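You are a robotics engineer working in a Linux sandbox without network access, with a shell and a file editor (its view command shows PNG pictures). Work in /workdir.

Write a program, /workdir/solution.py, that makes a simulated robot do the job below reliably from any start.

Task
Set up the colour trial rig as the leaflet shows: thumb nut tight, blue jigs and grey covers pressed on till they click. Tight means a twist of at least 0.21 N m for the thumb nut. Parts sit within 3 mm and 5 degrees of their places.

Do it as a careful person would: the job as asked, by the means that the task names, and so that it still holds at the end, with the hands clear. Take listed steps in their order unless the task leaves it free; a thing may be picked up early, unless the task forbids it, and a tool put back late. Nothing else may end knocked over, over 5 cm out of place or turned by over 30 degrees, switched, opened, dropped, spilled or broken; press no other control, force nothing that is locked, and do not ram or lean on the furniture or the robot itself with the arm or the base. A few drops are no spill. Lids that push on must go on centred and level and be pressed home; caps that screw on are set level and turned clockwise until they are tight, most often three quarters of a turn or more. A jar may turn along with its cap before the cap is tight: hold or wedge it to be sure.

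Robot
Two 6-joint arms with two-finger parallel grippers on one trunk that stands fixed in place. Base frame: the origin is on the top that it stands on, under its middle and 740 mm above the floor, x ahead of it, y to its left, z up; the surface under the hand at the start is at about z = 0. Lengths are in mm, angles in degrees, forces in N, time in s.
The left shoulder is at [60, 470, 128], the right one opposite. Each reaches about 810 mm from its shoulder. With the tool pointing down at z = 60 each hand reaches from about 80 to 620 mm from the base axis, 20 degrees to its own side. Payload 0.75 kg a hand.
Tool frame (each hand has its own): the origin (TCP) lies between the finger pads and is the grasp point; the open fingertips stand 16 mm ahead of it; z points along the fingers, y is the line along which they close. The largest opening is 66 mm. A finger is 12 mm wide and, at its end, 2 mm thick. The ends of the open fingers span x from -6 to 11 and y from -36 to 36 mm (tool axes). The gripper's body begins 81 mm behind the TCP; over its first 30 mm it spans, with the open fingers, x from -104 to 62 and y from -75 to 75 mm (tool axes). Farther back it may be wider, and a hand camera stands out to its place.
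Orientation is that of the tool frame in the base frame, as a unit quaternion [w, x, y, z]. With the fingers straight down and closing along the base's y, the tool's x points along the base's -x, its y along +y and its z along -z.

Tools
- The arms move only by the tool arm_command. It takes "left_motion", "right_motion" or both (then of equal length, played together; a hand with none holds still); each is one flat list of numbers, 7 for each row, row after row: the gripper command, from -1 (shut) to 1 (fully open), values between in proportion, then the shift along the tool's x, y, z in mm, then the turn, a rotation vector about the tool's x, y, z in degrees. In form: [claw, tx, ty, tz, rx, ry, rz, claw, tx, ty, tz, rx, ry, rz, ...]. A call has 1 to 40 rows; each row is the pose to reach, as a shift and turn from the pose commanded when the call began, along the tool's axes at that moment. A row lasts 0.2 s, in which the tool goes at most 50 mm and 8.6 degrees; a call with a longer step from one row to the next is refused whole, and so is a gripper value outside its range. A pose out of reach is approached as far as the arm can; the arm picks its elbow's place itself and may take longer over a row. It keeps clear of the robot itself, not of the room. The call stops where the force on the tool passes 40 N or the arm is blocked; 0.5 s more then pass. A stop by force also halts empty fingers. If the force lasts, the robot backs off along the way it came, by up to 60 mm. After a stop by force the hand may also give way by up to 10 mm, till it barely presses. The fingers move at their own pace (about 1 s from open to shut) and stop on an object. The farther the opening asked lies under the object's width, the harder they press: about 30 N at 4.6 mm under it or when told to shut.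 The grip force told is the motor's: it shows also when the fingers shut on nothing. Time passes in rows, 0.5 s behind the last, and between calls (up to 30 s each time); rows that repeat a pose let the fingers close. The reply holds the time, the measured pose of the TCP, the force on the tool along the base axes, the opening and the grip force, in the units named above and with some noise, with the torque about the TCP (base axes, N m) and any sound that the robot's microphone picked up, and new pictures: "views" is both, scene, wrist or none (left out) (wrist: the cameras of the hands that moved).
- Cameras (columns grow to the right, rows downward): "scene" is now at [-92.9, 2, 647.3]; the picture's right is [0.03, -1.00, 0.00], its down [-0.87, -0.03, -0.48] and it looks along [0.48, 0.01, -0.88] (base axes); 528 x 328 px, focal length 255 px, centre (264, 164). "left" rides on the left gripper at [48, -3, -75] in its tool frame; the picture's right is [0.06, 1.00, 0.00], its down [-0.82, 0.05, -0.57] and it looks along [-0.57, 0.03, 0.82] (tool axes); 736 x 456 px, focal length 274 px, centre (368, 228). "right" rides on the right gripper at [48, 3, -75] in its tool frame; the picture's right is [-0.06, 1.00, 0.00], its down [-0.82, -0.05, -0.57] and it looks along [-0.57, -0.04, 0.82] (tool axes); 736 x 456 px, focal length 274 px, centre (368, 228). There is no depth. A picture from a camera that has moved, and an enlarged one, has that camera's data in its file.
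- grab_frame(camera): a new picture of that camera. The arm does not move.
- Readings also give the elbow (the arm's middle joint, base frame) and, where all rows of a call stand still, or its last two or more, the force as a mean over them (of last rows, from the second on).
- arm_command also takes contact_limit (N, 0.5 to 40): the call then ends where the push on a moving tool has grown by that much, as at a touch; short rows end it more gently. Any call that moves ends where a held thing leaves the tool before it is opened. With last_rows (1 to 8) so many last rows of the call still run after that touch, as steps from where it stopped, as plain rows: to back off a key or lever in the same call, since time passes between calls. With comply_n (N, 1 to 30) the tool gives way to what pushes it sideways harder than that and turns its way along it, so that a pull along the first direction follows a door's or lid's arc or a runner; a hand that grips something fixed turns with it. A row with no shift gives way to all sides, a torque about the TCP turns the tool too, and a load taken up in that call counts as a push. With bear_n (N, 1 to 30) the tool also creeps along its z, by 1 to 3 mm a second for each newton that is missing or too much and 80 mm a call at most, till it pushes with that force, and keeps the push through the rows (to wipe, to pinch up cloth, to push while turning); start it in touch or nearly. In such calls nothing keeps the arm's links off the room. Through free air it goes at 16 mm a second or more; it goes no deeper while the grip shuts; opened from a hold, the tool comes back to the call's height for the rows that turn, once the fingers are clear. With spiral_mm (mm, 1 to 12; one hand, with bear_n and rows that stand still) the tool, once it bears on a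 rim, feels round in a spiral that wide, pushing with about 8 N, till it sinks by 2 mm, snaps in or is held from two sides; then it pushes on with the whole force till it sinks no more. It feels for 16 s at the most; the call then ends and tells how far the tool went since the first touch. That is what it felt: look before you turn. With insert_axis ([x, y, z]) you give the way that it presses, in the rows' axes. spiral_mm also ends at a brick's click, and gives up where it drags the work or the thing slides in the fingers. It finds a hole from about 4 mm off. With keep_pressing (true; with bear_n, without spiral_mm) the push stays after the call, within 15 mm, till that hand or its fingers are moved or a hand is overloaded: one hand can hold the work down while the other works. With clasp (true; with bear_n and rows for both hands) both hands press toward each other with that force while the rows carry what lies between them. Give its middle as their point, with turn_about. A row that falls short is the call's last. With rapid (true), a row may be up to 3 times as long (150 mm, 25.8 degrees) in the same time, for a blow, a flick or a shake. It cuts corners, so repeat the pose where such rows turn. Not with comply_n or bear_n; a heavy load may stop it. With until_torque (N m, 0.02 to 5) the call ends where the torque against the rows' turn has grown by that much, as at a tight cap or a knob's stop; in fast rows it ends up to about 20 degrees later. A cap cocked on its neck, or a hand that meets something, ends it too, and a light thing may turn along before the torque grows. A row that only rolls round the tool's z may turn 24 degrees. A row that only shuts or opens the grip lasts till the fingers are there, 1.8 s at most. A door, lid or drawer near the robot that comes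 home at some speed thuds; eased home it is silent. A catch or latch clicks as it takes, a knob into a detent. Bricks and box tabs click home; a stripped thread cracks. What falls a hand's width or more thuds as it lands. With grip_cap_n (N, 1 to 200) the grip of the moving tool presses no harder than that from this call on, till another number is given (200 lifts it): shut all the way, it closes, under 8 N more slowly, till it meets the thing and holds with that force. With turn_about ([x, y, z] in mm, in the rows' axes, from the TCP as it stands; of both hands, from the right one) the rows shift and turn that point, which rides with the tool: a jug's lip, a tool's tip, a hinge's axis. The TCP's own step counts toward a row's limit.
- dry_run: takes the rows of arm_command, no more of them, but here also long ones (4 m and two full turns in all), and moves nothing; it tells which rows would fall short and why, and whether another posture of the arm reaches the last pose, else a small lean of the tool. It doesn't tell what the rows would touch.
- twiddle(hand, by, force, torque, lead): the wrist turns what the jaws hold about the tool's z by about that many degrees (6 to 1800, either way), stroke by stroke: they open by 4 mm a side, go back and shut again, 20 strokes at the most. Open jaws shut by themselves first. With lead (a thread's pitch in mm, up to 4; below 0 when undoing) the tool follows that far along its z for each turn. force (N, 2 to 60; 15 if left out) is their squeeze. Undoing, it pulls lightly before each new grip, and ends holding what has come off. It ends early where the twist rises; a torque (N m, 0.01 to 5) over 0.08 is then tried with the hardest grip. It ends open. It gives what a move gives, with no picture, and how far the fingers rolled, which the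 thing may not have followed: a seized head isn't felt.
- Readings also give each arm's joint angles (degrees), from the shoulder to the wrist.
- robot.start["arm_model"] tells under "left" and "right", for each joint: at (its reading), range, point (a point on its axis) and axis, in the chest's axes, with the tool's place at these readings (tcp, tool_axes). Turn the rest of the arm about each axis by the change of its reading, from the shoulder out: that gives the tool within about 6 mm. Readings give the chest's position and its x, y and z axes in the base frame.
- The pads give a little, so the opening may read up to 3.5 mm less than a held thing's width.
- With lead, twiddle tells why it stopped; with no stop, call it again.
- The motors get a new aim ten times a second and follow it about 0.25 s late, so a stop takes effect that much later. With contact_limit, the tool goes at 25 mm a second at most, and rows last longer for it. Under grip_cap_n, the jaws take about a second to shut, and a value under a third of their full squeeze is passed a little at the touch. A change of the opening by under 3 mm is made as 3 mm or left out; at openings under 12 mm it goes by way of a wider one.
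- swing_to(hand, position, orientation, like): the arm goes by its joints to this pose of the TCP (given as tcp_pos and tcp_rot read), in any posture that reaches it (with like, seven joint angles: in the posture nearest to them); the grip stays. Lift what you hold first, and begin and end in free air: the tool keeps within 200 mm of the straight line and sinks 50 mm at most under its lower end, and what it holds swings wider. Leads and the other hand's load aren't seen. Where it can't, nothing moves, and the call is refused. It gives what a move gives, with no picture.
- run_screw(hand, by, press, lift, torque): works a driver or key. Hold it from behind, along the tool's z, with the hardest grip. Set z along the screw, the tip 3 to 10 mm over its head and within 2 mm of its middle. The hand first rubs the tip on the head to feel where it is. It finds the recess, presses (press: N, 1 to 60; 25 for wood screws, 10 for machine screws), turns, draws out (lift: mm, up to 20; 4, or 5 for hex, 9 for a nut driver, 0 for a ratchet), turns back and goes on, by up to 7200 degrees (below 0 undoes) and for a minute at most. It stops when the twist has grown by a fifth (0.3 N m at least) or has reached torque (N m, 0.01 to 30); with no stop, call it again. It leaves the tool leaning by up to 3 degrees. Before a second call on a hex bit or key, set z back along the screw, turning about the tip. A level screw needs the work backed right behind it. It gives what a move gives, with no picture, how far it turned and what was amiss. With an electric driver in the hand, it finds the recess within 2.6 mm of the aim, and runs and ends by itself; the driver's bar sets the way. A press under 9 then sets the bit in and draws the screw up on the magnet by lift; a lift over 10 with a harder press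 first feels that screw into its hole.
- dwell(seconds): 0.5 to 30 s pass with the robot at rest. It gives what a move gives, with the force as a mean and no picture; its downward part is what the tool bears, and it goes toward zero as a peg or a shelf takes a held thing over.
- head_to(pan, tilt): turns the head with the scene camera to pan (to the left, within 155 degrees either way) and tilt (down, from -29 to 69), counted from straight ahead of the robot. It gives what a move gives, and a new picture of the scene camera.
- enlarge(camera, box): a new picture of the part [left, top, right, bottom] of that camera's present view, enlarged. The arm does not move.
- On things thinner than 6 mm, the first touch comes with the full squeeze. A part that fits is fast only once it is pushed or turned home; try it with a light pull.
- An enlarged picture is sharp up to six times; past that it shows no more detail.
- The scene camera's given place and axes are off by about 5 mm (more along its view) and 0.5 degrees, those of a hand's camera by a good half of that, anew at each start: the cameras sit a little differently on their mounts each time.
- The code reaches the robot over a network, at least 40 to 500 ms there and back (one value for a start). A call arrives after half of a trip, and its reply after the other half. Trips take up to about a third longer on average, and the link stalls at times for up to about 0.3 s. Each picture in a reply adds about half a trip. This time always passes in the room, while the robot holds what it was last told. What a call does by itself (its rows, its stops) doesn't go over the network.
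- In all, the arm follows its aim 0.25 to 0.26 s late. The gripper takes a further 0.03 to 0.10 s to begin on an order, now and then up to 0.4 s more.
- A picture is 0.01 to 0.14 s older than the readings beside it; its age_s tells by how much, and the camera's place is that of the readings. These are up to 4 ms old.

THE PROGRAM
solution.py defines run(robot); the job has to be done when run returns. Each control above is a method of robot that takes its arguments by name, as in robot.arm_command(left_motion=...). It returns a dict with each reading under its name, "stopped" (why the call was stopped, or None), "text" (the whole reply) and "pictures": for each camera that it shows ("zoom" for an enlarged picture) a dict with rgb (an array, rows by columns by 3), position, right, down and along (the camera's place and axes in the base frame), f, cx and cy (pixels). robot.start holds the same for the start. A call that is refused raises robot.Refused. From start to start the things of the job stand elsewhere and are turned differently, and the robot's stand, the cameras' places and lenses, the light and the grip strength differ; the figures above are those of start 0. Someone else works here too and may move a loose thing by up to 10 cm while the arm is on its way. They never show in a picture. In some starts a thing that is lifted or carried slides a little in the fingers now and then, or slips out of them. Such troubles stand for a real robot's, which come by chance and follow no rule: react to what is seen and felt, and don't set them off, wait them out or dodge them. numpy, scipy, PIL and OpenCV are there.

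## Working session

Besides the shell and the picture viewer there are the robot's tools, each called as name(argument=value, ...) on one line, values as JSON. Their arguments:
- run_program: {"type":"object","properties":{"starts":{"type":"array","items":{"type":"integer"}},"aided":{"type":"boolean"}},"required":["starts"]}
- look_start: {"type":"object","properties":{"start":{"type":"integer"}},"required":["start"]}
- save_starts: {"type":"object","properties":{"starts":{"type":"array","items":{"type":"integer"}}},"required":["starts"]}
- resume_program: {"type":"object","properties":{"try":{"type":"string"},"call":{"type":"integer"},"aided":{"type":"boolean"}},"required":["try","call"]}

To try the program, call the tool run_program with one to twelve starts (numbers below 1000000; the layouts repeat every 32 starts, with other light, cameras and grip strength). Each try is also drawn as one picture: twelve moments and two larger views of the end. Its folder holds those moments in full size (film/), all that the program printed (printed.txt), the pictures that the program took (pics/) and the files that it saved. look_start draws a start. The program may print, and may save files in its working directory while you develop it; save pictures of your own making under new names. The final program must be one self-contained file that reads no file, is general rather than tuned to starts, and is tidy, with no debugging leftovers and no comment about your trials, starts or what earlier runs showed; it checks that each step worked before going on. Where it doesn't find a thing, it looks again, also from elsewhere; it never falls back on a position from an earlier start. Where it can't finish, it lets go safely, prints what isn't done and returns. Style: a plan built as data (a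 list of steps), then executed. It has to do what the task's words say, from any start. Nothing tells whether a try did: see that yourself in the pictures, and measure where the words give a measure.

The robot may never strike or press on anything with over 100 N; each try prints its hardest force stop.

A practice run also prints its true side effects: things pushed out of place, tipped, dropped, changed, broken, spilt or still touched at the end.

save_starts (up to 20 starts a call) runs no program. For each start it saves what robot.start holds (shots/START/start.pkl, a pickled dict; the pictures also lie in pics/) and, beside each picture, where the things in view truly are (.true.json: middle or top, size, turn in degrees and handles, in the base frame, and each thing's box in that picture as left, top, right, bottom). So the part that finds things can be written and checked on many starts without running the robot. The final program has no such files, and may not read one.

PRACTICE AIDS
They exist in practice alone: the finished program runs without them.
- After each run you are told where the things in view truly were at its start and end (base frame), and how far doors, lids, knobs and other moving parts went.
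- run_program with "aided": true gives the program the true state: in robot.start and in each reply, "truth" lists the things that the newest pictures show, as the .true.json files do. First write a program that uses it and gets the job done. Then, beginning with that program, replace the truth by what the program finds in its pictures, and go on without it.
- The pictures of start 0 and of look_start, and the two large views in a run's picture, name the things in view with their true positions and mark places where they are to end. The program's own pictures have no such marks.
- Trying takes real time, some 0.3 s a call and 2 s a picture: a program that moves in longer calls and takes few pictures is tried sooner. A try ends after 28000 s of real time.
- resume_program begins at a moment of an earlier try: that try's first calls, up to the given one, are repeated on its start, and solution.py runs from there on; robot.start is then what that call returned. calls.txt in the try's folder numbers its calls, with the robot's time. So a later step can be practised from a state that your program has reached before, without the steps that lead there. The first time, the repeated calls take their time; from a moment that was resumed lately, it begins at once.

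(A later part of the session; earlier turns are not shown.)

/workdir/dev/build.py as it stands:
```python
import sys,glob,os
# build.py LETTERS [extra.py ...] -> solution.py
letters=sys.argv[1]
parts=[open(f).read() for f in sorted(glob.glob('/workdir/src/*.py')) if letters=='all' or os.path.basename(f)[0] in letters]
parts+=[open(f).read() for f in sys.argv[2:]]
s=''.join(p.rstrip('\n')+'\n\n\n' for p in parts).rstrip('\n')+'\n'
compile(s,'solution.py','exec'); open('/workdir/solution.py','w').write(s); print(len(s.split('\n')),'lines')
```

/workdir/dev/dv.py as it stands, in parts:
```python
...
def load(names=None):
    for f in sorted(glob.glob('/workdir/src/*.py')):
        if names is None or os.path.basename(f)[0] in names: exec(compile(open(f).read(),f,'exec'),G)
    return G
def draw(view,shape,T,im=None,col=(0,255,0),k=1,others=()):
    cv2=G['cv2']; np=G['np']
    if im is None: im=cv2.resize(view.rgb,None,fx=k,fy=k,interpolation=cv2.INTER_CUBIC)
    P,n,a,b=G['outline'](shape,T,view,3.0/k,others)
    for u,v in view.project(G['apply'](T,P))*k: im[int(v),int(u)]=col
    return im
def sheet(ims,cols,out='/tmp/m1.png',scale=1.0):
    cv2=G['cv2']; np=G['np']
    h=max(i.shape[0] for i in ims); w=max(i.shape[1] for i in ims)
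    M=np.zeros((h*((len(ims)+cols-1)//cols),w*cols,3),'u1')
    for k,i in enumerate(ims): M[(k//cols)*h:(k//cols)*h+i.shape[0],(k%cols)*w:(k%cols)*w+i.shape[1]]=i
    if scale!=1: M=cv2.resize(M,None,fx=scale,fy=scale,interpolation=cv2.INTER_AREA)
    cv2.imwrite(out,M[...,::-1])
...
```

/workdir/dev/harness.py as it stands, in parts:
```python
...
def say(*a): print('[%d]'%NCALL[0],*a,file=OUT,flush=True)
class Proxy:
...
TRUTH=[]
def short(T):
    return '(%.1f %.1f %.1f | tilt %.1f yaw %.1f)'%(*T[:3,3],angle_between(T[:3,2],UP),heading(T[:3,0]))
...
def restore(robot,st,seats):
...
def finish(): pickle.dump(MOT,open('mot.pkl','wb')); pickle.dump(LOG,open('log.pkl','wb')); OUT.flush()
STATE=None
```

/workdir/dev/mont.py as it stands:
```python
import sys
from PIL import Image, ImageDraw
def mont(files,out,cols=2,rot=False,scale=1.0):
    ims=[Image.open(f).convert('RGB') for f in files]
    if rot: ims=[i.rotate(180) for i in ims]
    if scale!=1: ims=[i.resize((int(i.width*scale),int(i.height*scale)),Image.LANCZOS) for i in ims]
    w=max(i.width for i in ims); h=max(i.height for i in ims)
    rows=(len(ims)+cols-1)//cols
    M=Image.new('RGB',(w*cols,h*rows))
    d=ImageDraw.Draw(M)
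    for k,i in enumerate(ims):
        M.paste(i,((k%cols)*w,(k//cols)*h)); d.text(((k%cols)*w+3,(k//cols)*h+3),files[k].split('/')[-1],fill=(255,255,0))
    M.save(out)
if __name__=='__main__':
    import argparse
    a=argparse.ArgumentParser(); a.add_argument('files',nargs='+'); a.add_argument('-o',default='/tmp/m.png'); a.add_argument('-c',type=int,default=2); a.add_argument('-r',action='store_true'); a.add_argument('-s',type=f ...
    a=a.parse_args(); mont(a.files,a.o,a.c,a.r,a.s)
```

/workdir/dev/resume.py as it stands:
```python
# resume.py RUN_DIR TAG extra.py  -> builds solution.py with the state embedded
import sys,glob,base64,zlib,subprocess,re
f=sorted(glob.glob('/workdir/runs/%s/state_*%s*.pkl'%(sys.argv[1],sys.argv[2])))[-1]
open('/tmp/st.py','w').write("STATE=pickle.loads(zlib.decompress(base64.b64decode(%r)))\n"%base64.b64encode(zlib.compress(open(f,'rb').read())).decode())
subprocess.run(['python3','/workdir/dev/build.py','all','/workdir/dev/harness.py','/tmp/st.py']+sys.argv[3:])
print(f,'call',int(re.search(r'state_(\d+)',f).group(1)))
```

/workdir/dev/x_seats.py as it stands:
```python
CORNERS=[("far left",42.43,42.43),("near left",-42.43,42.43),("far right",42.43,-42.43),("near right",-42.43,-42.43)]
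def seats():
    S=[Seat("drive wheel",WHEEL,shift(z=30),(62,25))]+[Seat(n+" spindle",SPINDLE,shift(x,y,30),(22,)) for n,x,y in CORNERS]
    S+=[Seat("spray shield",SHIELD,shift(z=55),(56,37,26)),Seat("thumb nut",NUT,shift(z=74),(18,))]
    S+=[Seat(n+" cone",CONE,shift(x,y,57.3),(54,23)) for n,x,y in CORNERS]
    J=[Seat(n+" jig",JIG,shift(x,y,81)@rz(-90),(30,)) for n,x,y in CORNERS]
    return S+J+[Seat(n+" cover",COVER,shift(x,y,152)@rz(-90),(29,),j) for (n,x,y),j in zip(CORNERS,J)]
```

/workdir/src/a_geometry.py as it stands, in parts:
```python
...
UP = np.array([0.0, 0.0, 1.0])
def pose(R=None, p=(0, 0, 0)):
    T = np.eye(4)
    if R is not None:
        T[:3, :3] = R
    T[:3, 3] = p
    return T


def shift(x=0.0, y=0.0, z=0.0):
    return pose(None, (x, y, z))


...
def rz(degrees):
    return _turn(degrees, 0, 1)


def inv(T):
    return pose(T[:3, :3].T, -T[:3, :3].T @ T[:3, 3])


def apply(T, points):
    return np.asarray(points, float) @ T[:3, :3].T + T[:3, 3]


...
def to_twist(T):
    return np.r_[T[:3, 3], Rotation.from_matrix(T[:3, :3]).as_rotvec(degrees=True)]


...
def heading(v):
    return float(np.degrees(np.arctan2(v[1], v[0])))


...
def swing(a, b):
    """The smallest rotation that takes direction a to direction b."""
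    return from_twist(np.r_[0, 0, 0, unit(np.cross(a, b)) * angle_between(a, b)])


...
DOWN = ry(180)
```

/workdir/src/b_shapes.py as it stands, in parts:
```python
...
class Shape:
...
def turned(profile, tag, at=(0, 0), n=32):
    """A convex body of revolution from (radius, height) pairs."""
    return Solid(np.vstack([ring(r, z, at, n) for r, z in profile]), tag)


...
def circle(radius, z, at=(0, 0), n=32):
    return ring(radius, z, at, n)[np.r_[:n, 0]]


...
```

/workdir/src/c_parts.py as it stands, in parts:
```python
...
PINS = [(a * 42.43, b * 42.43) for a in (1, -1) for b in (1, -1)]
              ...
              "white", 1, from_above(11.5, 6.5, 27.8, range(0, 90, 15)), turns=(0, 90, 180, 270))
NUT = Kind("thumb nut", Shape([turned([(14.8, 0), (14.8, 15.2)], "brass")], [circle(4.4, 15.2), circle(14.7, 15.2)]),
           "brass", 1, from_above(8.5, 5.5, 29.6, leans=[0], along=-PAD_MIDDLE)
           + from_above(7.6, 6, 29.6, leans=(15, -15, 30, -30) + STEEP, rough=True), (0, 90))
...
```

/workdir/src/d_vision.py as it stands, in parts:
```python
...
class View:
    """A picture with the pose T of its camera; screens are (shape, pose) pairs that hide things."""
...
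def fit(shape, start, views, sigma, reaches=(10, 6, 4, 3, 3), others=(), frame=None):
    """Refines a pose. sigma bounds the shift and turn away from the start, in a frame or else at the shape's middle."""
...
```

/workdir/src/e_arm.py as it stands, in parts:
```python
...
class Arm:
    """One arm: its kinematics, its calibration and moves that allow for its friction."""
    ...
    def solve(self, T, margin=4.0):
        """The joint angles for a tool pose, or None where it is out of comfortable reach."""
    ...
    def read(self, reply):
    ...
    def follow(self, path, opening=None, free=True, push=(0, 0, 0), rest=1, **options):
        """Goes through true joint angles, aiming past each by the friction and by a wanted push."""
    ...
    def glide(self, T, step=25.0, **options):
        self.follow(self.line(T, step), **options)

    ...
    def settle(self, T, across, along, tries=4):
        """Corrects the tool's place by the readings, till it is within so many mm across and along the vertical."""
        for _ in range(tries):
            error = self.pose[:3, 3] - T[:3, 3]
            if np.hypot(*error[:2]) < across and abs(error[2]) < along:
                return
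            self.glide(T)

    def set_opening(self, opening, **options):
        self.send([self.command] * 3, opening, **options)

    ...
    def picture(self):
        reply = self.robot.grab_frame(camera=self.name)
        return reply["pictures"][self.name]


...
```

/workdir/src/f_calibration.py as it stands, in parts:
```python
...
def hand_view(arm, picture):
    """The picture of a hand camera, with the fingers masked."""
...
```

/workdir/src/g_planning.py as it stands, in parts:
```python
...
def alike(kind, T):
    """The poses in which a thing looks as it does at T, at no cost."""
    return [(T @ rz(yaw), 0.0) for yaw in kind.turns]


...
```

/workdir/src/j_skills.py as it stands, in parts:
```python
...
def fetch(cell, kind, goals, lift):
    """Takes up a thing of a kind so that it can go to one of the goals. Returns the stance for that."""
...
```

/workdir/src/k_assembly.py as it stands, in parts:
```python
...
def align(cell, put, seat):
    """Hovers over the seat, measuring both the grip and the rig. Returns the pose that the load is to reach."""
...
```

```bash
cd /workdir && cat runs/022_start0/trace.txt | cut -c1-700; tail -22 runs/022_start0/calls.txt; python3 dev/mont.py $(ls runs/022_start0/v_*.jpg | tail -4) -o /tmp/m1.png -c 2 -s 0.8
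```

```text
[176] MOVE 3.0s thumb nut [211.  21.   8.] left final cost 1.7 grasp 0 open 43.6 43.6 [71. 26. 81. -0. 72. 71.] [58. 37. 51.  0. 92. -2.]
[177]   l n=15 to [211.   20.8  79.3] err [ 0.3 -0.  -0. ] 0.2deg F [ 0. -1.  3.] w 42.2 
[178]  stock 0.3s cone 0.95 [183  88  10] t0 d0.5; nut 0.81 [211  21   8] t0 d0.4
[179]   l n=3 to [210.7  21.1  67.3] err [0.4 0.1 0.3] 0.3deg F [ 1. -2.  2.] w 42.2 
[180]   l n=5 to [210.8  21.2  33.3] err [-0.4  0.2 -0.1] 0.2deg F [ 1. -2.  2.] w 42.2 
[181]   l n=5 to [210.8  21.2  19.3] err [-0.2  0.5 -0.3] 0.5deg F [ 0. -2.  3.] w 42.2 
[182]   open 0.0 -> 29.0  30N moved [ 0.2  0.  -0.2]
[183]  grip 0.88 n=109 change [-2.1  0.3  3.2 -0.  -2.6 -0. ]
[184]   l n=5 to [210.8  21.6  48.8] err [ 0.1  1.  -1.9] 0.3deg F [-1.  0. -5.] w 29.0 
[185]   l n=16 to [337.7  19.1 137.8] err [ 1.  -1.1 -1.3] 0.6deg F [-6.  8. -3.] w 29.0 
[186]  grip 0.88 n=109 change [-0.   0.   0.6  0.1 -0.7  0. ]
[186]  drift [ 0.41 -0.55  0.37 -0.11 -0.08 -0.15]
[187]   l n=4 to [336.7  20.2 122. ] err [ 0.1 -1.6  1.9] 0.9deg F [-3.  5. -0.] w 29.0 
[188]  grip 0.87 n=109 change [-0.   0.   0.1  0.1 -0.2  0. ]
[188]  drift [ 0.2  -0.58  0.18 -0.2   0.01 -0.12]
[189]   l n=3 to [336.6  20.3 122. ] err [-0.8  0.2 -0.7] 0.3deg F [-6. 10. -3.] w 29.0 
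[190]   l n=1 to [336.6  20.3 118. ] err [ 0.   0.7 -2.9] 0.7deg F [-1.  2. -0.] w 29.0 
[191]   l n=1 to [336.6  20.3 118. ] err [-0.3  0.2  1.6] 0.2deg F [  7. -11.  -0.] w 29.0 
[192]   l n=4 to [336.6  20.3 115. ] err [-0.2  0.3 -0.3] 0.2deg F [0. 0. 2.] w 29.0 
[192] H 18 (337.6 19.0 91.4 | tilt 0.4 yaw -60.6)
[193]   l n=3 to [336.6  20.3 113. ] err [ 0.4  0.3 -1.1] 0.4deg F [-1.  2.  0.] w 29.0 
[193] H 16 (338.1 19.1 88.5 | tilt 0.4 yaw -60.6)
[194]   l n=3 to [336.6  20.3 111. ] err [ 0.3 -0.1  1.7] 0.2deg F [ 5. -6. -2.] w 29.0 
[194] H 14 (338.2 18.5 89.3 | tilt 0.4 yaw -60.4)
[195]   l n=4 to [336.6  20.3 109. ] err [ 0.7 -0.9  0.1] 0.5deg F [ 4. -5.  5.] w 29.0 
[195] H 12 (338.7 17.7 85.8 | tilt 0.5 yaw -60.5)
[196]   l n=3 to [336.6  20.3 107. ] err [ 0.8 -0.9  2. ] 0.5deg F [ 4. -7.  7.] w 29.0 
[196] H 10 (338.8 17.6 85.7 | tilt 0.6 yaw -60.5)
[197]  grip 0.86 n=108 change [-0.1 -0.   0.1  0.1 -0.   0. ]
[198]    !! twiddle None {'fingers rolled': 439.0, 'strokes': 8} 
[198]    TEXT clock: 458.6 | fingers rolled: 439.0 | strokes: 8
[198] tw (336.5 19.8 93.2 | tilt 174.5 yaw -44.4) 45.8 [ 3.94 -6.39  0.68] [0.09 0.1  0.02] 458.6
[199] nut 0.32973718643188477 (336.7 19.6 66.1 | tilt 0.6 yaw 0.0)
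[200]    !! twiddle the force on the tool changed by as much as was asked; the commanded pose is now the measured one {'fingers rolled': 0.0, 'strokes': 0} 
[200]    TEXT clock: 488.4 | stopped: the force on the tool changed by as much as was asked; the commanded pose is now the measured one | fingers rolled: 0.0 | strokes: 0
[200] tw (336.5 17.6 125.5 | tilt 174.1 yaw -54.3) 65.8 [-2.8  4.3 -4. ] [-0.19 -0.04  0.01] 488.4
[201] nut 0.19120921194553375 (337.5 18.8 96.9 | tilt 0.1 yaw -0.0)
180 370.1 s arm_command
181 372.0 s arm_command
182 373.5 s arm_command
183 373.7 s grab_frame
184 375.9 s arm_command
185 380.1 s arm_command
186 380.3 s grab_frame
187 382.3 s arm_command
188 382.5 s grab_frame
189 384.3 s arm_command
190 385.4 s arm_command
191 386.5 s arm_command
192 388.2 s arm_command
193 389.7 s arm_command
194 391.2 s arm_command
195 392.9 s arm_command
196 394.4 s arm_command
197 394.6 s grab_frame
198 458.6 s twiddle
199 458.8 s grab_frame
200 488.4 s twiddle
201 488.6 s grab_frame
```

View /tmp/m1.png

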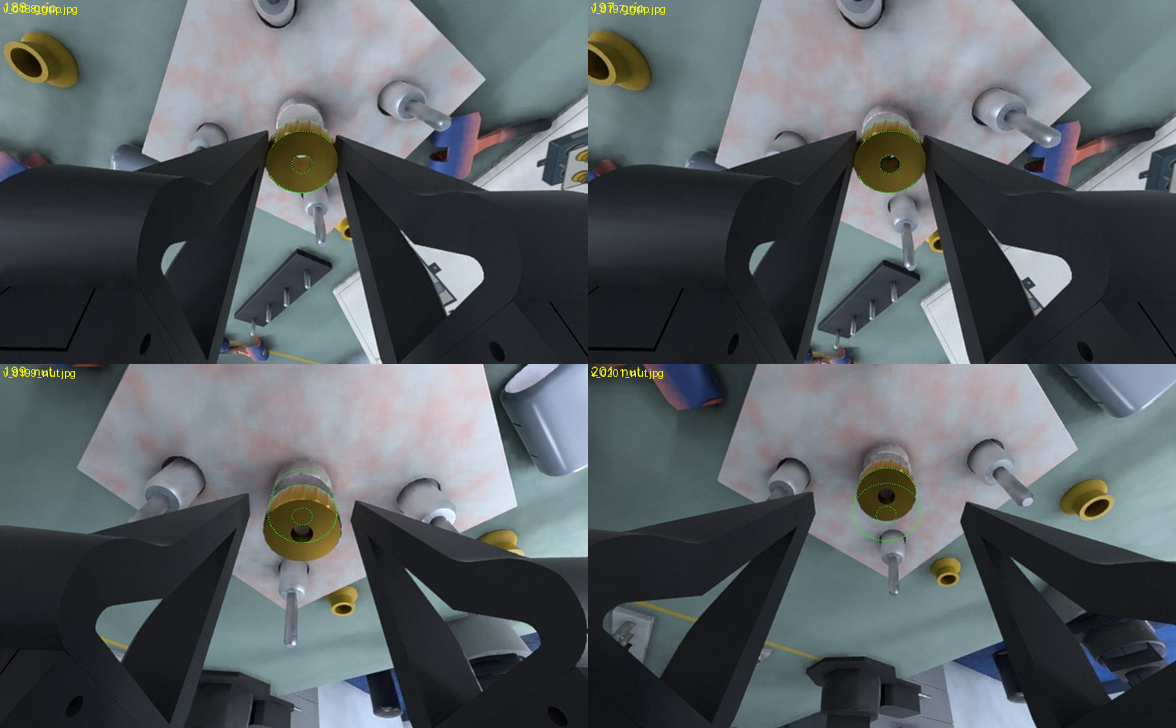

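```bash
cd /workdir && cat >> dev/harness.py <<'E'
def truly(name,near=None):
    L=[t for t in TRUTH if name in t['name']]
    if near is not None: L=sorted(L,key=lambda t:np.linalg.norm(np.array(t['centre'])[:len(near)]-near))[:1]
    return [{k:v for k,v in t.items() if k not in('name','box')} for t in L]
E
cat > dev/x_nut.py <<'E'
def run(robot):
    robot=Proxy(robot); S=seats()
    try:
        cell=restore(robot,STATE,S); seat=S[6]
        goal=cell.rig.T@seat.T
        put=fetch(cell,NUT,alike(NUT,goal),18); arm=put.arm; say(truly('nut'))
        place=align(cell,put,seat)
        arm.load.grip=inv(put.grasp.T)
        above=lambda h: shift(z=h)@place@inv(arm.load.grip)
        arm.settle(above(23),0.5,2)
        for h in (18,14,11):
            arm.glide(above(h),3,free=False); arm.picture(); say('H',h,short(arm.pose@arm.load.grip),truly('nut'))
        def roll(to,dz,step,**k):
            q=arm.q; T=arm.pose; T[:2,3]=place[:2,3]; T=shift(*T[:3,3])@swing(T[:3,2],-UP)@pose(T[:3,:3])
            by=to-q[5]*arm.side; n=int(abs(by)/step)+1
            arm.follow([arm.solve(shift(z=dz*(i+1)/n)@T@rz(by*(i+1)/n),0.5) for i in range(n)],**k)
        for k in range(9):
            try:
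                for part in range(1):
                    roll(165,-1.5,8,free=False,until_torque=0.15)
                done=False
            except Stopped as e: done=True
            arm.picture(); say('stroke',k,short(arm.pose),arm.q[5],arm.moment,truly('nut'))
            if done: break
            arm.set_opening(42); roll(-165,0,8); arm.set_opening(0)
        for k in range(14):
            roll(arm.q[5]*arm.side+3,0,1,free=False); arm.picture(); say('tight',arm.q[5],arm.moment,truly('nut'))
            if abs(arm.moment[2])>0.4: break
        arm.set_opening(42)
    except Exception as e: traceback.print_exc(file=sys.stdout)
    finish()
E
python3 dev/resume.py 021_start0 shield dev/x_seats.py dev/x_nut.py
```

```text
2015 lines
/workdir/runs/021_start0/state_0176_spray_shield.pkl call 176
```

resume_program(try="021_start0", call=176, aided=true)

```text
start 0: the program ran to its end; ended at 595 s after 100 calls; force stops 0; side effects: none; picture: runs/023_start0/film.png
truly, at the start (base frame, mm): drive wheel middle [228.0, 205.0, 12.0], turned -20.0 degrees; spray shield middle [435.0, 223.0, 10.0], turned -2.0 degrees; wheel spindle middle [300.0, 390.0, 41.0], turned 118.0 degrees; drip cone middle [469.0, -65.0, 10.0], turned -49.0 degrees; wheel spindle middle [138.0, 262.0, 41.0], turned -170.0 degrees; drip cone middle [160.0, -61.0, 10.0], turned 20.0 degrees; wheel spindle middle [109.0, 98.0, 41.0], turned -74.0 degrees; drip cone middle [350.0, -211.0, 10.0], turned 166.0 degrees; wheel spindle middle [614.0, 316.0, 41.0], turned 70.0 degrees; drip cone middle [183.0, 88.0, 10.0], turned -50.0 degrees; thumb nut middle [212.0, 21.0, 8.0], turned 163.0 degrees; trial jig middle [504.0, 87.0, 8.0], turned -43.0 degrees;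 primed cover middle [259.0, -108.0, 12.0], turned -170.0 degrees; trial jig middle [513.0, -449.0, 8.0], turned 133.0 degrees; primed cover middle [308.0, -461.0, 12.0], turned 0.0 degrees; trial jig middle [109.0, -179.0, 8.0], turned 68.0 degrees
truly, at the end (base frame, mm): spray shield middle [338.0, 20.0, 65.0], turned 0.0 degrees; wheel spindle middle [380.0, 63.0, 71.0], turned 89.0 degrees; drip cone middle [469.0, -65.0, 10.0], turned -49.0 degrees; wheel spindle middle [296.0, -23.0, 71.0], turned -155.0 degrees; drip cone middle [160.0, -61.0, 10.0], turned 20.0 degrees; wheel spindle middle [296.0, 62.0, 71.0], turned -59.0 degrees; drip cone middle [350.0, -211.0, 10.0], turned 166.0 degrees; wheel spindle middle [381.0, -22.0, 71.0], turned 24.0 degrees; drip cone middle [183.0, 88.0, 10.0], turned -50.0 degrees; thumb nut middle [338.0, 20.0, 82.0], turned -70.0 degrees; trial jig middle [504.0, 87.0, 8.0], turned -43.0 degrees; primed cover middle [259.0, -108.0, 12.0], turned -170.0 degrees; trial jig middle [513.0, -449.0, 8.0], turned 133.0 degrees; primed cover middle [308.0, -461.0, 12.0], turned 0.0 degrees; trial jig middle [109.0, -179.0, 8.0], turned 68.0 degrees; primed cover middle [164.0, -255.0, 12.0], turned -175.0 degrees
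```

```bash
cd /workdir && tail -n +9 runs/023_start0/trace.txt | cut -c1-260
```

```text
[184]   l n=5 to [210.6  21.8  48.7] err [ 0.1  0.3 -2. ] 0.1deg F [-1.  0. -5.] w 29.0 
[184] [{'centre': [212.0, 22.0, 36.0], 'size': [30.0, 29.0, 15.0], 'yaw': 163.0, 'tilt': 0, 'foot_top_z': [28.0, 43.0]}]
[185]   l n=17 to [337.7  19.1 137.8] err [ 0.9 -0.2 -1.8] 0.8deg F [-8. 10. -4.] w 29.0 
[186]  grip 0.88 n=109 change [ 0.1 -0.  -0.3  0.   1.4 -0. ]
[186]  drift [ 0.36 -0.47  0.28 -0.1  -0.08 -0.16]
[187]   l n=4 to [336.4  20.8 123.1] err [0.2 0.1 0.1] 0.5deg F [-2.  3. -0.] w 29.0 
[188]  grip 0.83 n=110 change [ 0.1 -0.  -0.4  0.   0.6  0. ]
[188]  drift [ 0.18 -0.61  0.28 -0.05  0.   -0.12]
[189]   l n=1 to [336.4  20.5 122.7] err [ 0.1 -0.4  0.8] 0.3deg F [  8. -12.  -0.] w 29.0 
[190]   l n=3 to [337.9  18.5 116. ] err [ 1.  -0.2  1.2] 0.4deg F [  8. -12.   0.] w 29.0 
[191]   l n=1 to [337.9  18.5 116. ] err [0.  0.4 1. ] 0.3deg F [  8. -11.   1.] w 29.0 
[192]   l n=5 to [337.9  18.5 111. ] err [-0.5  0.2 -1.4] 0.2deg F [ 0. -1.  2.] w 29.0 
[193] H 18 (337.3 18.7 90.3 | tilt 0.3 yaw -60.3) [{'centre': [338.0, 19.0, 99.0], 'size': [30.0, 29.0, 15.0], 'yaw': 103.0, 'tilt': 0, 'foot_top_z': [91.0, 106.0]}]
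[194]   l n=3 to [337.9  18.5 107. ] err [-0.3 -0.1  1.9] 0.2deg F [ 2. -3. 11.] w 29.0 
[195] H 14 (337.5 18.4 89.7 | tilt 0.3 yaw -60.4) [{'centre': [338.0, 19.0, 98.0], 'size': [30.0, 29.0, 15.0], 'yaw': 103.0, 'tilt': 1, 'foot_top_z': [90.0, 106.0]}]
[196]   l n=4 to [337.9  18.5 104. ] err [-0.7  0.6 -1.2] 0.1deg F [ 1. -0.  2.] w 29.0 
[197] H 11 (337.1 19.1 83.6 | tilt 0.4 yaw -60.5) [{'centre': [338.0, 20.0, 92.0], 'size': [30.0, 29.0, 15.0], 'yaw': 103.0, 'tilt': 5, 'foot_top_z': [83.0, 102.0]}]
[198]   l n=21 to [337.8  18.5 101.4] err [-0.5  0.6 -0.8] 0.1deg F [ 4. -6.  3.] w 29.0 
[199] stroke 0 (337.3 19.1 100.6 | tilt 179.9 yaw -43.0) -164.89736641182063 [ 0.25  0.08 -0.02] [{'centre': [338.0, 20.0, 90.0], 'size': [30.0, 29.0, 15.0], 'yaw': -59.0, 'tilt': 5, 'foot_top_z': [81.0, 99.0]}]
[200]   open 42.0 -> 42.0  0N moved [ 0.4 -0.7 -0.6]
[202]   l n=42 to [337.8  18.5  99.9] err [-0.5  0.4 -0.7] 0.1deg F [-3.  2. -2.] w 42.0 
[203]   open 0.0 -> 29.0  30N moved [0.1 0.  0.1]
[205]   l n=42 to [337.8  18.5  97.8] err [-0.2  0.3  0.4] 0.1deg F [ 0. -1.  1.] w 29.0 
[206] stroke 1 (337.5 18.9 98.2 | tilt 179.9 yaw -43.0) -164.89542005517131 [0.2  0.04 0.03] [{'centre': [338.0, 20.0, 88.0], 'size': [30.0, 29.0, 15.0], 'yaw': -29.0, 'tilt': 0, 'foot_top_z': [80.0, 95.0]}]
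[207]   open 42.0 -> 42.0  0N moved [ 0.6 -0.5 -0.1]
[209]   l n=42 to [337.8  18.5  98.1] err [ 0.3 -0.2  0.4] 0.5deg F [-1.  2. -1.] w 42.0 
[210]   open 0.0 -> 28.2  30N moved [ 0.1 -0.8 -0.2]
[212]   l n=42 to [337.8  18.5  96.9] err [ 1.  -0.5  0.8] 0.7deg F [ 3. -3. -0.] w 28.0 
[213] stroke 2 (338.8 18.0 97.6 | tilt 179.7 yaw -42.5) -164.49987727700034 [0.09 0.14 0.03] [{'centre': [338.0, 20.0, 87.0], 'size': [30.0, 29.0, 15.0], 'yaw': 1.0, 'tilt': 0, 'foot_top_z': [79.0, 94.0]}]
[214]   open 42.0 -> 42.0  0N moved [-0.6  1.1 -0. ]
[216]   l n=42 to [337.8  18.5  97.6] err [-0.4 -0.3  0.4] 0.2deg F [ 2. -4. -0.] w 42.0 
[217]   open 0.0 -> 27.8  30N moved [ 0.6 -0.   0.1]
[219]   l n=42 to [337.8  18.5  96.6] err [0.5 0.1 0.4] 0.7deg F [ 3. -4.  1.] w 27.8 
[220] stroke 3 (338.2 18.6 97.0 | tilt 179.9 yaw -42.3) -164.3087450959413 [0.21 0.14 0.04] [{'centre': [338.0, 20.0, 86.0], 'size': [30.0, 29.0, 15.0], 'yaw': 31.0, 'tilt': 0, 'foot_top_z': [78.0, 93.0]}]
[221]   open 42.0 -> 41.8  0N moved [ 0.4 -0.6 -0.8]
[223]   l n=42 to [337.8  18.5  96.2] err [ 0.2  0.4 -1.4] 0.4deg F [ 4. -4. -1.] w 41.8 
[224]   open 0.0 -> 28.0  30N moved [-0.5 -0.3  0.1]
[226]   l n=42 to [337.8  18.5  93.4] err [0.1 0.2 0.5] 0.4deg F [ 1. -2.  0.] w 27.8 
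[227] stroke 4 (337.9 18.7 93.9 | tilt 179.8 yaw -42.8) -164.79809299274737 [0.17 0.06 0.05] [{'centre': [338.0, 20.0, 84.0], 'size': [30.0, 29.0, 15.0], 'yaw': 63.0, 'tilt': 0, 'foot_top_z': [77.0, 92.0]}]
[228]   open 42.0 -> 41.8  0N moved [ 0.1 -0.6 -0.6]
[230]   l n=42 to [337.8  18.5  93.2] err [-0.1 -0.1 -0.5] 0.3deg F [ 5. -4.  1.] w 41.8 
[231]   open 0.0 -> 28.2  29N moved [ 0.  -0.7  0.1]
[233]   l n=42 to [337.8  18.5  91.3] err [ 1.1 -0.6  0.4] 0.8deg F [ 5. -8.  3.] w 27.8 
[234] stroke 5 (338.9 17.9 91.8 | tilt 179.6 yaw -42.4) -164.41131456661603 [ 0.05  0.19 -0.01] [{'centre': [338.0, 20.0, 83.0], 'size': [30.0, 29.0, 15.0], 'yaw': 98.0, 'tilt': 0, 'foot_top_z': [76.0, 91.0]}]
[235]   open 42.0 -> 41.8  0N moved [-0.5  0.3 -0.1]
[237]   l n=42 to [337.8  18.5  91.7] err [-0.7 -0.3  0. ] 0.3deg F [ 1. -0. -1.] w 41.8 
[238]   open 0.0 -> 28.5  30N moved [0.4 0.1 0.1]
[240]   l n=42 to [337.8  18.5  90.3] err [ 0.8 -0.6  0.4] 0.6deg F [ 5. -8.  0.] w 27.8 
[241] stroke 6 (338.6 17.9 90.8 | tilt 179.7 yaw -42.6) -164.61811574779642 [0.07 0.21 0.  ] [{'centre': [338.0, 20.0, 82.0], 'size': [30.0, 29.0, 15.0], 'yaw': 135.0, 'tilt': 0, 'foot_top_z': [75.0, 90.0]}]
[242]   open 42.0 -> 41.8  0N moved [-0.1  0.6 -0. ]
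[244]   l n=42 to [337.8  18.5  90.7] err [-0.7  0.7  0.8] 0.3deg F [-4.  5. -3.] w 41.8 
[245]   open 0.0 -> 28.5  30N moved [ 0.1 -0.   0.2]
[246]    !! arm_command stopped in row 29 (left hand): the torque grew by the amount asked; the commanded pose is now the measured one {'stopped in row 29 (left hand)': 'the torque grew by the amount asked; the commanded pose is now the measured one'} 
[246]   l n=42 to [337.8  18.5  90.2] err [0.  1.7 0.6] 117.5deg F [ 1. -1. -2.] w 27.8 
[247] stroke 7 (337.8 20.2 90.8 | tilt 179.7 yaw 74.4) -47.59836146950702 [ 0.06 -0.07 -0.31] [{'centre': [338.0, 20.0, 82.0], 'size': [30.0, 29.0, 15.0], 'yaw': -69.0, 'tilt': 0, 'foot_top_z': [74.0, 89.0]}]
[248]   l n=4 to [337.8  18.5  90.8] err [0.  1.7 0. ] 3.1deg F [ 2. -3. -6.] w 27.8 
[249] tight -47.500847736754594 [0.15 0.11 0.14] [{'centre': [338.0, 20.0, 82.0], 'size': [30.0, 29.0, 15.0], 'yaw': -69.0, 'tilt': 0, 'foot_top_z': [74.0, 89.0]}]
[250]   l n=4 to [337.8  18.5  90.9] err [0.  1.6 0. ] 3.0deg F [-0.  2. -8.] w 27.8 
[251] tight -47.51441718350598 [0.06 0.18 0.14] [{'centre': [338.0, 20.0, 82.0], 'size': [30.0, 29.0, 15.0], 'yaw': -69.0, 'tilt': 0, 'foot_top_z': [74.0, 89.0]}]
[252]   l n=4 to [337.8  18.5  90.9] err [ 0.   1.6 -0. ] 3.0deg F [-2.  4. -9.] w 27.8 
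[253] tight -47.51441718350598 [-0.07  0.03  0.15] [{'centre': [338.0, 20.0, 82.0], 'size': [30.0, 29.0, 15.0], 'yaw': -69.0, 'tilt': 0, 'foot_top_z': [74.0, 89.0]}]
[254]   l n=4 to [337.8  18.5  90.9] err [0.  1.7 0. ] 2.9deg F [ 2. -3. -6.] w 27.8 
[255] tight -47.59486002264576 [0.14 0.16 0.12] [{'centre': [338.0, 20.0, 82.0], 'size': [30.0, 29.0, 15.0], 'yaw': -69.0, 'tilt': 0, 'foot_top_z': [74.0, 89.0]}]
[256]   l n=4 to [337.8  18.5  90.9] err [ 0.1  1.6 -0. ] 3.0deg F [-1.  1. -8.] w 27.8 
[257] tight -47.59496102492884 [0.13 0.16 0.13] [{'centre': [338.0, 20.0, 82.0], 'size': [30.0, 29.0, 15.0], 'yaw': -69.0, 'tilt': 0, 'foot_top_z': [74.0, 89.0]}]
[258]   l n=4 to [337.8  18.5  90.9] err [0.  1.7 0.1] 3.0deg F [ 4. -4. -4.] w 27.8 
[259] tight -47.59637608768054 [0.24 0.25 0.12] [{'centre': [338.0, 20.0, 82.0], 'size': [30.0, 29.0, 15.0], 'yaw': -69.0, 'tilt': 0, 'foot_top_z': [74.0, 89.0]}]
[260]   l n=4 to [337.8  18.5  91. ] err [0.  1.6 0. ] 3.0deg F [ 2. -3. -4.] w 27.8 
[261] tight -47.61186126570769 [0.17 0.25 0.13] [{'centre': [338.0, 20.0, 82.0], 'size': [30.0, 29.0, 15.0], 'yaw': -69.0, 'tilt': 0, 'foot_top_z': [74.0, 89.0]}]
[262]   l n=4 to [337.8  18.5  91. ] err [ 0.1  1.6 -0. ] 2.9deg F [ 2. -2. -7.] w 27.8 
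[263] tight -47.69287886927172 [0.13 0.18 0.16] [{'centre': [338.0, 20.0, 82.0], 'size': [30.0, 29.0, 15.0], 'yaw': -69.0, 'tilt': 0, 'foot_top_z': [74.0, 89.0]}]
[264]   l n=4 to [337.8  18.5  91. ] err [ 0.   1.6 -0. ] 3.0deg F [ 2. -4. -4.] w 27.8 
[265] tight -47.695343379942315 [0.25 0.25 0.12] [{'centre': [338.0, 20.0, 82.0], 'size': [30.0, 29.0, 15.0], 'yaw': -69.0, 'tilt': 0, 'foot_top_z': [74.0, 89.0]}]
[266]   l n=4 to [337.8  18.5  90.9] err [0.  1.6 0. ] 3.0deg F [-2.  2. -9.] w 27.8 
[267] tight -47.695343379942315 [-0.02  0.1   0.12] [{'centre': [338.0, 20.0, 82.0], 'size': [30.0, 29.0, 15.0], 'yaw': -69.0, 'tilt': 0, 'foot_top_z': [74.0, 89.0]}]
[268]   l n=4 to [337.8  18.5  90.9] err [0.1 1.6 0. ] 3.0deg F [-2.  3. -9.] w 27.8 
[269] tight -47.72355575064777 [-0.1   0.03  0.11] [{'centre': [338.0, 20.0, 82.0], 'size': [30.0, 29.0, 15.0], 'yaw': -69.0, 'tilt': 0, 'foot_top_z': [74.0, 89.0]}]
[270]   l n=4 to [337.8  18.5  91. ] err [ 0.1  1.6 -0. ] 3.0deg F [ 3. -2. -5.] w 27.8 
[271] tight -47.725621048278285 [0.16 0.17 0.12] [{'centre': [338.0, 20.0, 82.0], 'size': [30.0, 29.0, 15.0], 'yaw': -70.0, 'tilt': 0, 'foot_top_z': [74.0, 89.0]}]
[272]   l n=4 to [337.8  18.5  91. ] err [ 0.   1.6 -0. ] 2.9deg F [ 2. -3. -4.] w 27.8 
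[273] tight -47.806935958961034 [0.22 0.26 0.14] [{'centre': [338.0, 20.0, 82.0], 'size': [30.0, 29.0, 15.0], 'yaw': -70.0, 'tilt': 0, 'foot_top_z': [74.0, 89.0]}]
[274]   l n=4 to [337.8  18.5  90.9] err [0.  1.7 0. ] 3.0deg F [ 1. -3. -7.] w 27.8 
[275] tight -47.80600194810752 [0.15 0.14 0.1 ] [{'centre': [338.0, 20.0, 82.0], 'size': [30.0, 29.0, 15.0], 'yaw': -70.0, 'tilt': 0, 'foot_top_z': [74.0, 89.0]}]
[276]   open 42.0 -> 41.8  0N moved [ 0.5 -1.3  1.8]
```

```bash
cd /workdir && cat > dev/n1.py <<'E'
import sys; sys.path.insert(0,'/workdir/dev')
from dv import *; globals().update(load())
def views(run):
    out=[]
    for d in pickle.load(open('/workdir/runs/%s/log.pkl'%run,'rb')):
        v=View(dict(rgb=cv2.imdecode(d['jpg'],1),f=d['f'],cx=d['c'][0],cy=d['c'][1]),d['T']); v.d=d
        if 'tool' in d:
            class A: pose=d['tool']; mount=inv(d['tool'])@d['T']; width=d['width']; calibrated=True
            v.blocked=hand_view(A,dict(rgb=v.rgb,f=v.f,cx=v.c[0],cy=v.c[1])).blocked
        out.append(v)
    return out
if __name__=='__main__':
    np.set_printoptions(precision=2,suppress=True)
    V=views('023_start0')[1:4]; g=inv(NUT.grasps[0].T); ims=[]
    for r in (14.8,14.4,14.2,14.0):
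        sh=Shape([turned([(r,0),(r,15.2)],'brass')],[circle(4.4,15.2),circle(r-.1,15.2)])
        for v in V:
            F=fit(sh,v.d['tool']@g,[v],(2,.6,2,1,3,1),(12,8,6,4,3,3),frame=v.d['tool']); print(r,'%.2f'%F.support,to_twist(inv(v.d['tool'])@F.T@inv(g)))
        ims.append(draw(v,sh,F.T,k=4)[130*4:250*4,310*4:440*4])
    sheet([ims[0],ims[2]],2)
E
python3 dev/n1.py
```

```text
14.8 0.80 [-1.7   0.17  1.42  0.1   0.39  0.  ]
14.8 0.80 [-1.48  0.16  1.33  0.23  0.21  0.  ]
14.8 0.75 [-1.27  0.13  0.85  0.18  1.03  0.  ]
14.4 0.84 [-1.04  0.08  0.65  0.06 -1.59 -0.  ]
14.4 0.77 [-0.82  0.03  0.48 -0.02 -1.51 -0.  ]
14.4 0.76 [-0.58  0.   -0.07  0.15 -0.56  0.  ]
14.2 0.86 [-0.65  0.04  0.14 -0.06 -2.4   0.  ]
14.2 0.83 [-0.64  0.01  0.39 -0.02 -2.98  0.  ]
14.2 0.77 [-0.32 -0.02 -0.31  0.05 -1.75  0.  ]
14.0 0.86 [-0.14  0.01 -0.59 -0.03 -2.95 -0.  ]
14.0 0.84 [-0.19 -0.07 -0.28  0.06 -3.51  0.  ]
14.0 0.85 [-0.12 -0.04 -0.42 -0.01 -3.21  0.  ]
```

View /tmp/m1.png

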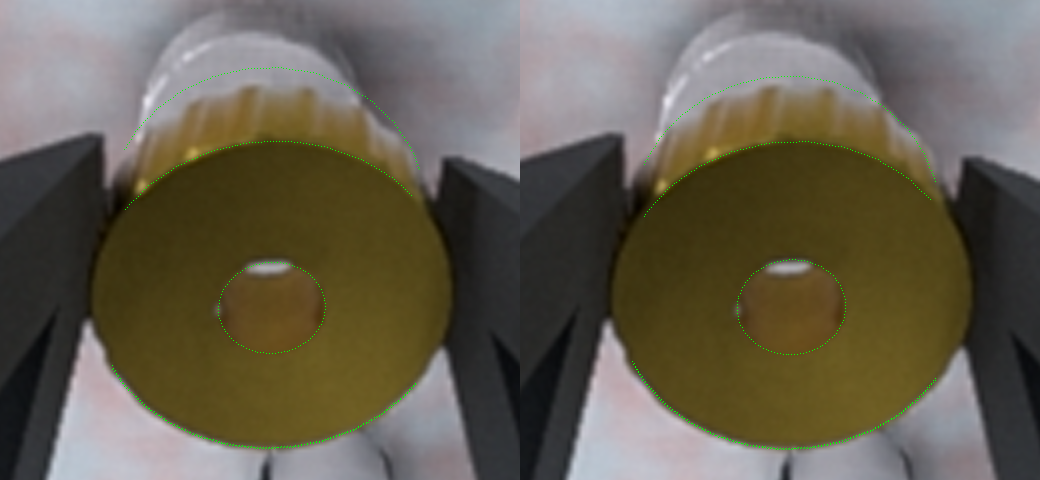

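```bash
cd /workdir && python3 - <<'E'
s=open('/workdir/src/c_parts.py').read()
s=s.replace('''Shape([turned([(14.8, 0), (14.8, 15.2)], "brass")], [circle(4.4, 15.2), circle(14.7, 15.2)]),''',
'''Shape([turned([(13.2, 0), (14.15, 2), (14.15, 15.2)], "brass")], [circle(4.4, 15.2), circle(14.1, 15.2)]),''')
open('/workdir/src/c_parts.py','w').write(s)
E
python3 - <<'E'
import sys; sys.path.insert(0,'/workdir/dev')
from n1 import *
np.set_printoptions(precision=2,suppress=True)
V=views('023_start0')[1:4]; g=inv(NUT.grasps[0].T)
for v in V:
    F=fit(NUT.shape,v.d['tool']@g,[v],(2,.6,2,1,3,1),(12,8,6,4,3,3),frame=v.d['tool']); print('%.2f'%F.support,to_twist(inv(v.d['tool'])@F.T@inv(g)))
E
```

```text
0.91 [-0.46  0.01 -0.33  0.   -1.75  0.  ]
0.88 [-0.34 -0.04 -0.29 -0.01 -1.96 -0.  ]
0.86 [-0.35 -0.03 -0.28 -0.03 -1.87 -0.  ]
```

```bash
cd /workdir && python3 - <<'E'
import sys; sys.path.insert(0,'/workdir/dev')
from dv import *; globals().update(load())
np.set_printoptions(precision=0,suppress=True,linewidth=200)
class Rb: start=pickle.load(open('/workdir/shots/0/start.pkl','rb'))
arms=[Arm(Rb,'left'),Arm(Rb,'right')]
L=pickle.load(open('dev/layouts17.pkl','rb'))
for n in L:
    T=[t for k,t in L[n] if k=='base'][0]
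    out=[]
    for x,y in PINS:
        p=apply(T,(x,y,181+16)); e=[]
        for a in arms:
            q=a.solve(shift(*p)@DOWN); e.append('%3.0f'%q[2] if q is not None else '  -')
        out.append('/'.join(e))
    print(n,T[:2,3],'%.1f'%heading(T[:3,0]),'   '.join(out))
E
```

```text
0 [336.  21.] 0.5  43/  -     -/  -    65/  -     -/ 49
1 [342.  16.] -0.6  39/  -     -/  -    63/  -     -/ 51
2 [334.  17.] -0.5  42/  -     -/  -    64/  -     -/ 49
3 [338.  15.] 0.1  41/  -     -/  -    63/  -     -/ 51
4 [330.  15.] 0.1  43/  -     -/  -    64/  -     -/ 53
5 [333. -25.] -0.5   -/  -     -/ 47    47/ 24     -/ 67
6 [343. -81.] 0.1   -/  -     -/ 63     -/ 55     -/ 80
7 [334.  13.] -0.2  38/  -     -/  -    62/  -     -/ 53
8 [336. -88.] -0.1   -/ 33     -/ 66     -/ 59     -/ 83
9 [343.  20.] -0.3  40/  -     -/  -    63/  -     -/ 49
10 [343. -83.] -0.1   -/ 24     -/ 63     -/ 56     -/ 80
11 [337.  15.] 0.0  40/  -     -/  -    63/  -     -/ 51
13 [333. -79.] 0.2   -/ 28     -/ 65     -/ 57     -/ 81
14 [ 337. -177.] -0.1   -/ 67     -/ 84     -/ 83     -/ 99
16 [304. -28.] -0.5  26/  -     -/ 56    54/ 38     -/ 73
17 [289.  23.] -0.2  58/  -     -/ 37    73/  -    39/ 57
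21 [339. -76.] 0.1   -/  -     -/ 62     -/ 54     -/ 80
```

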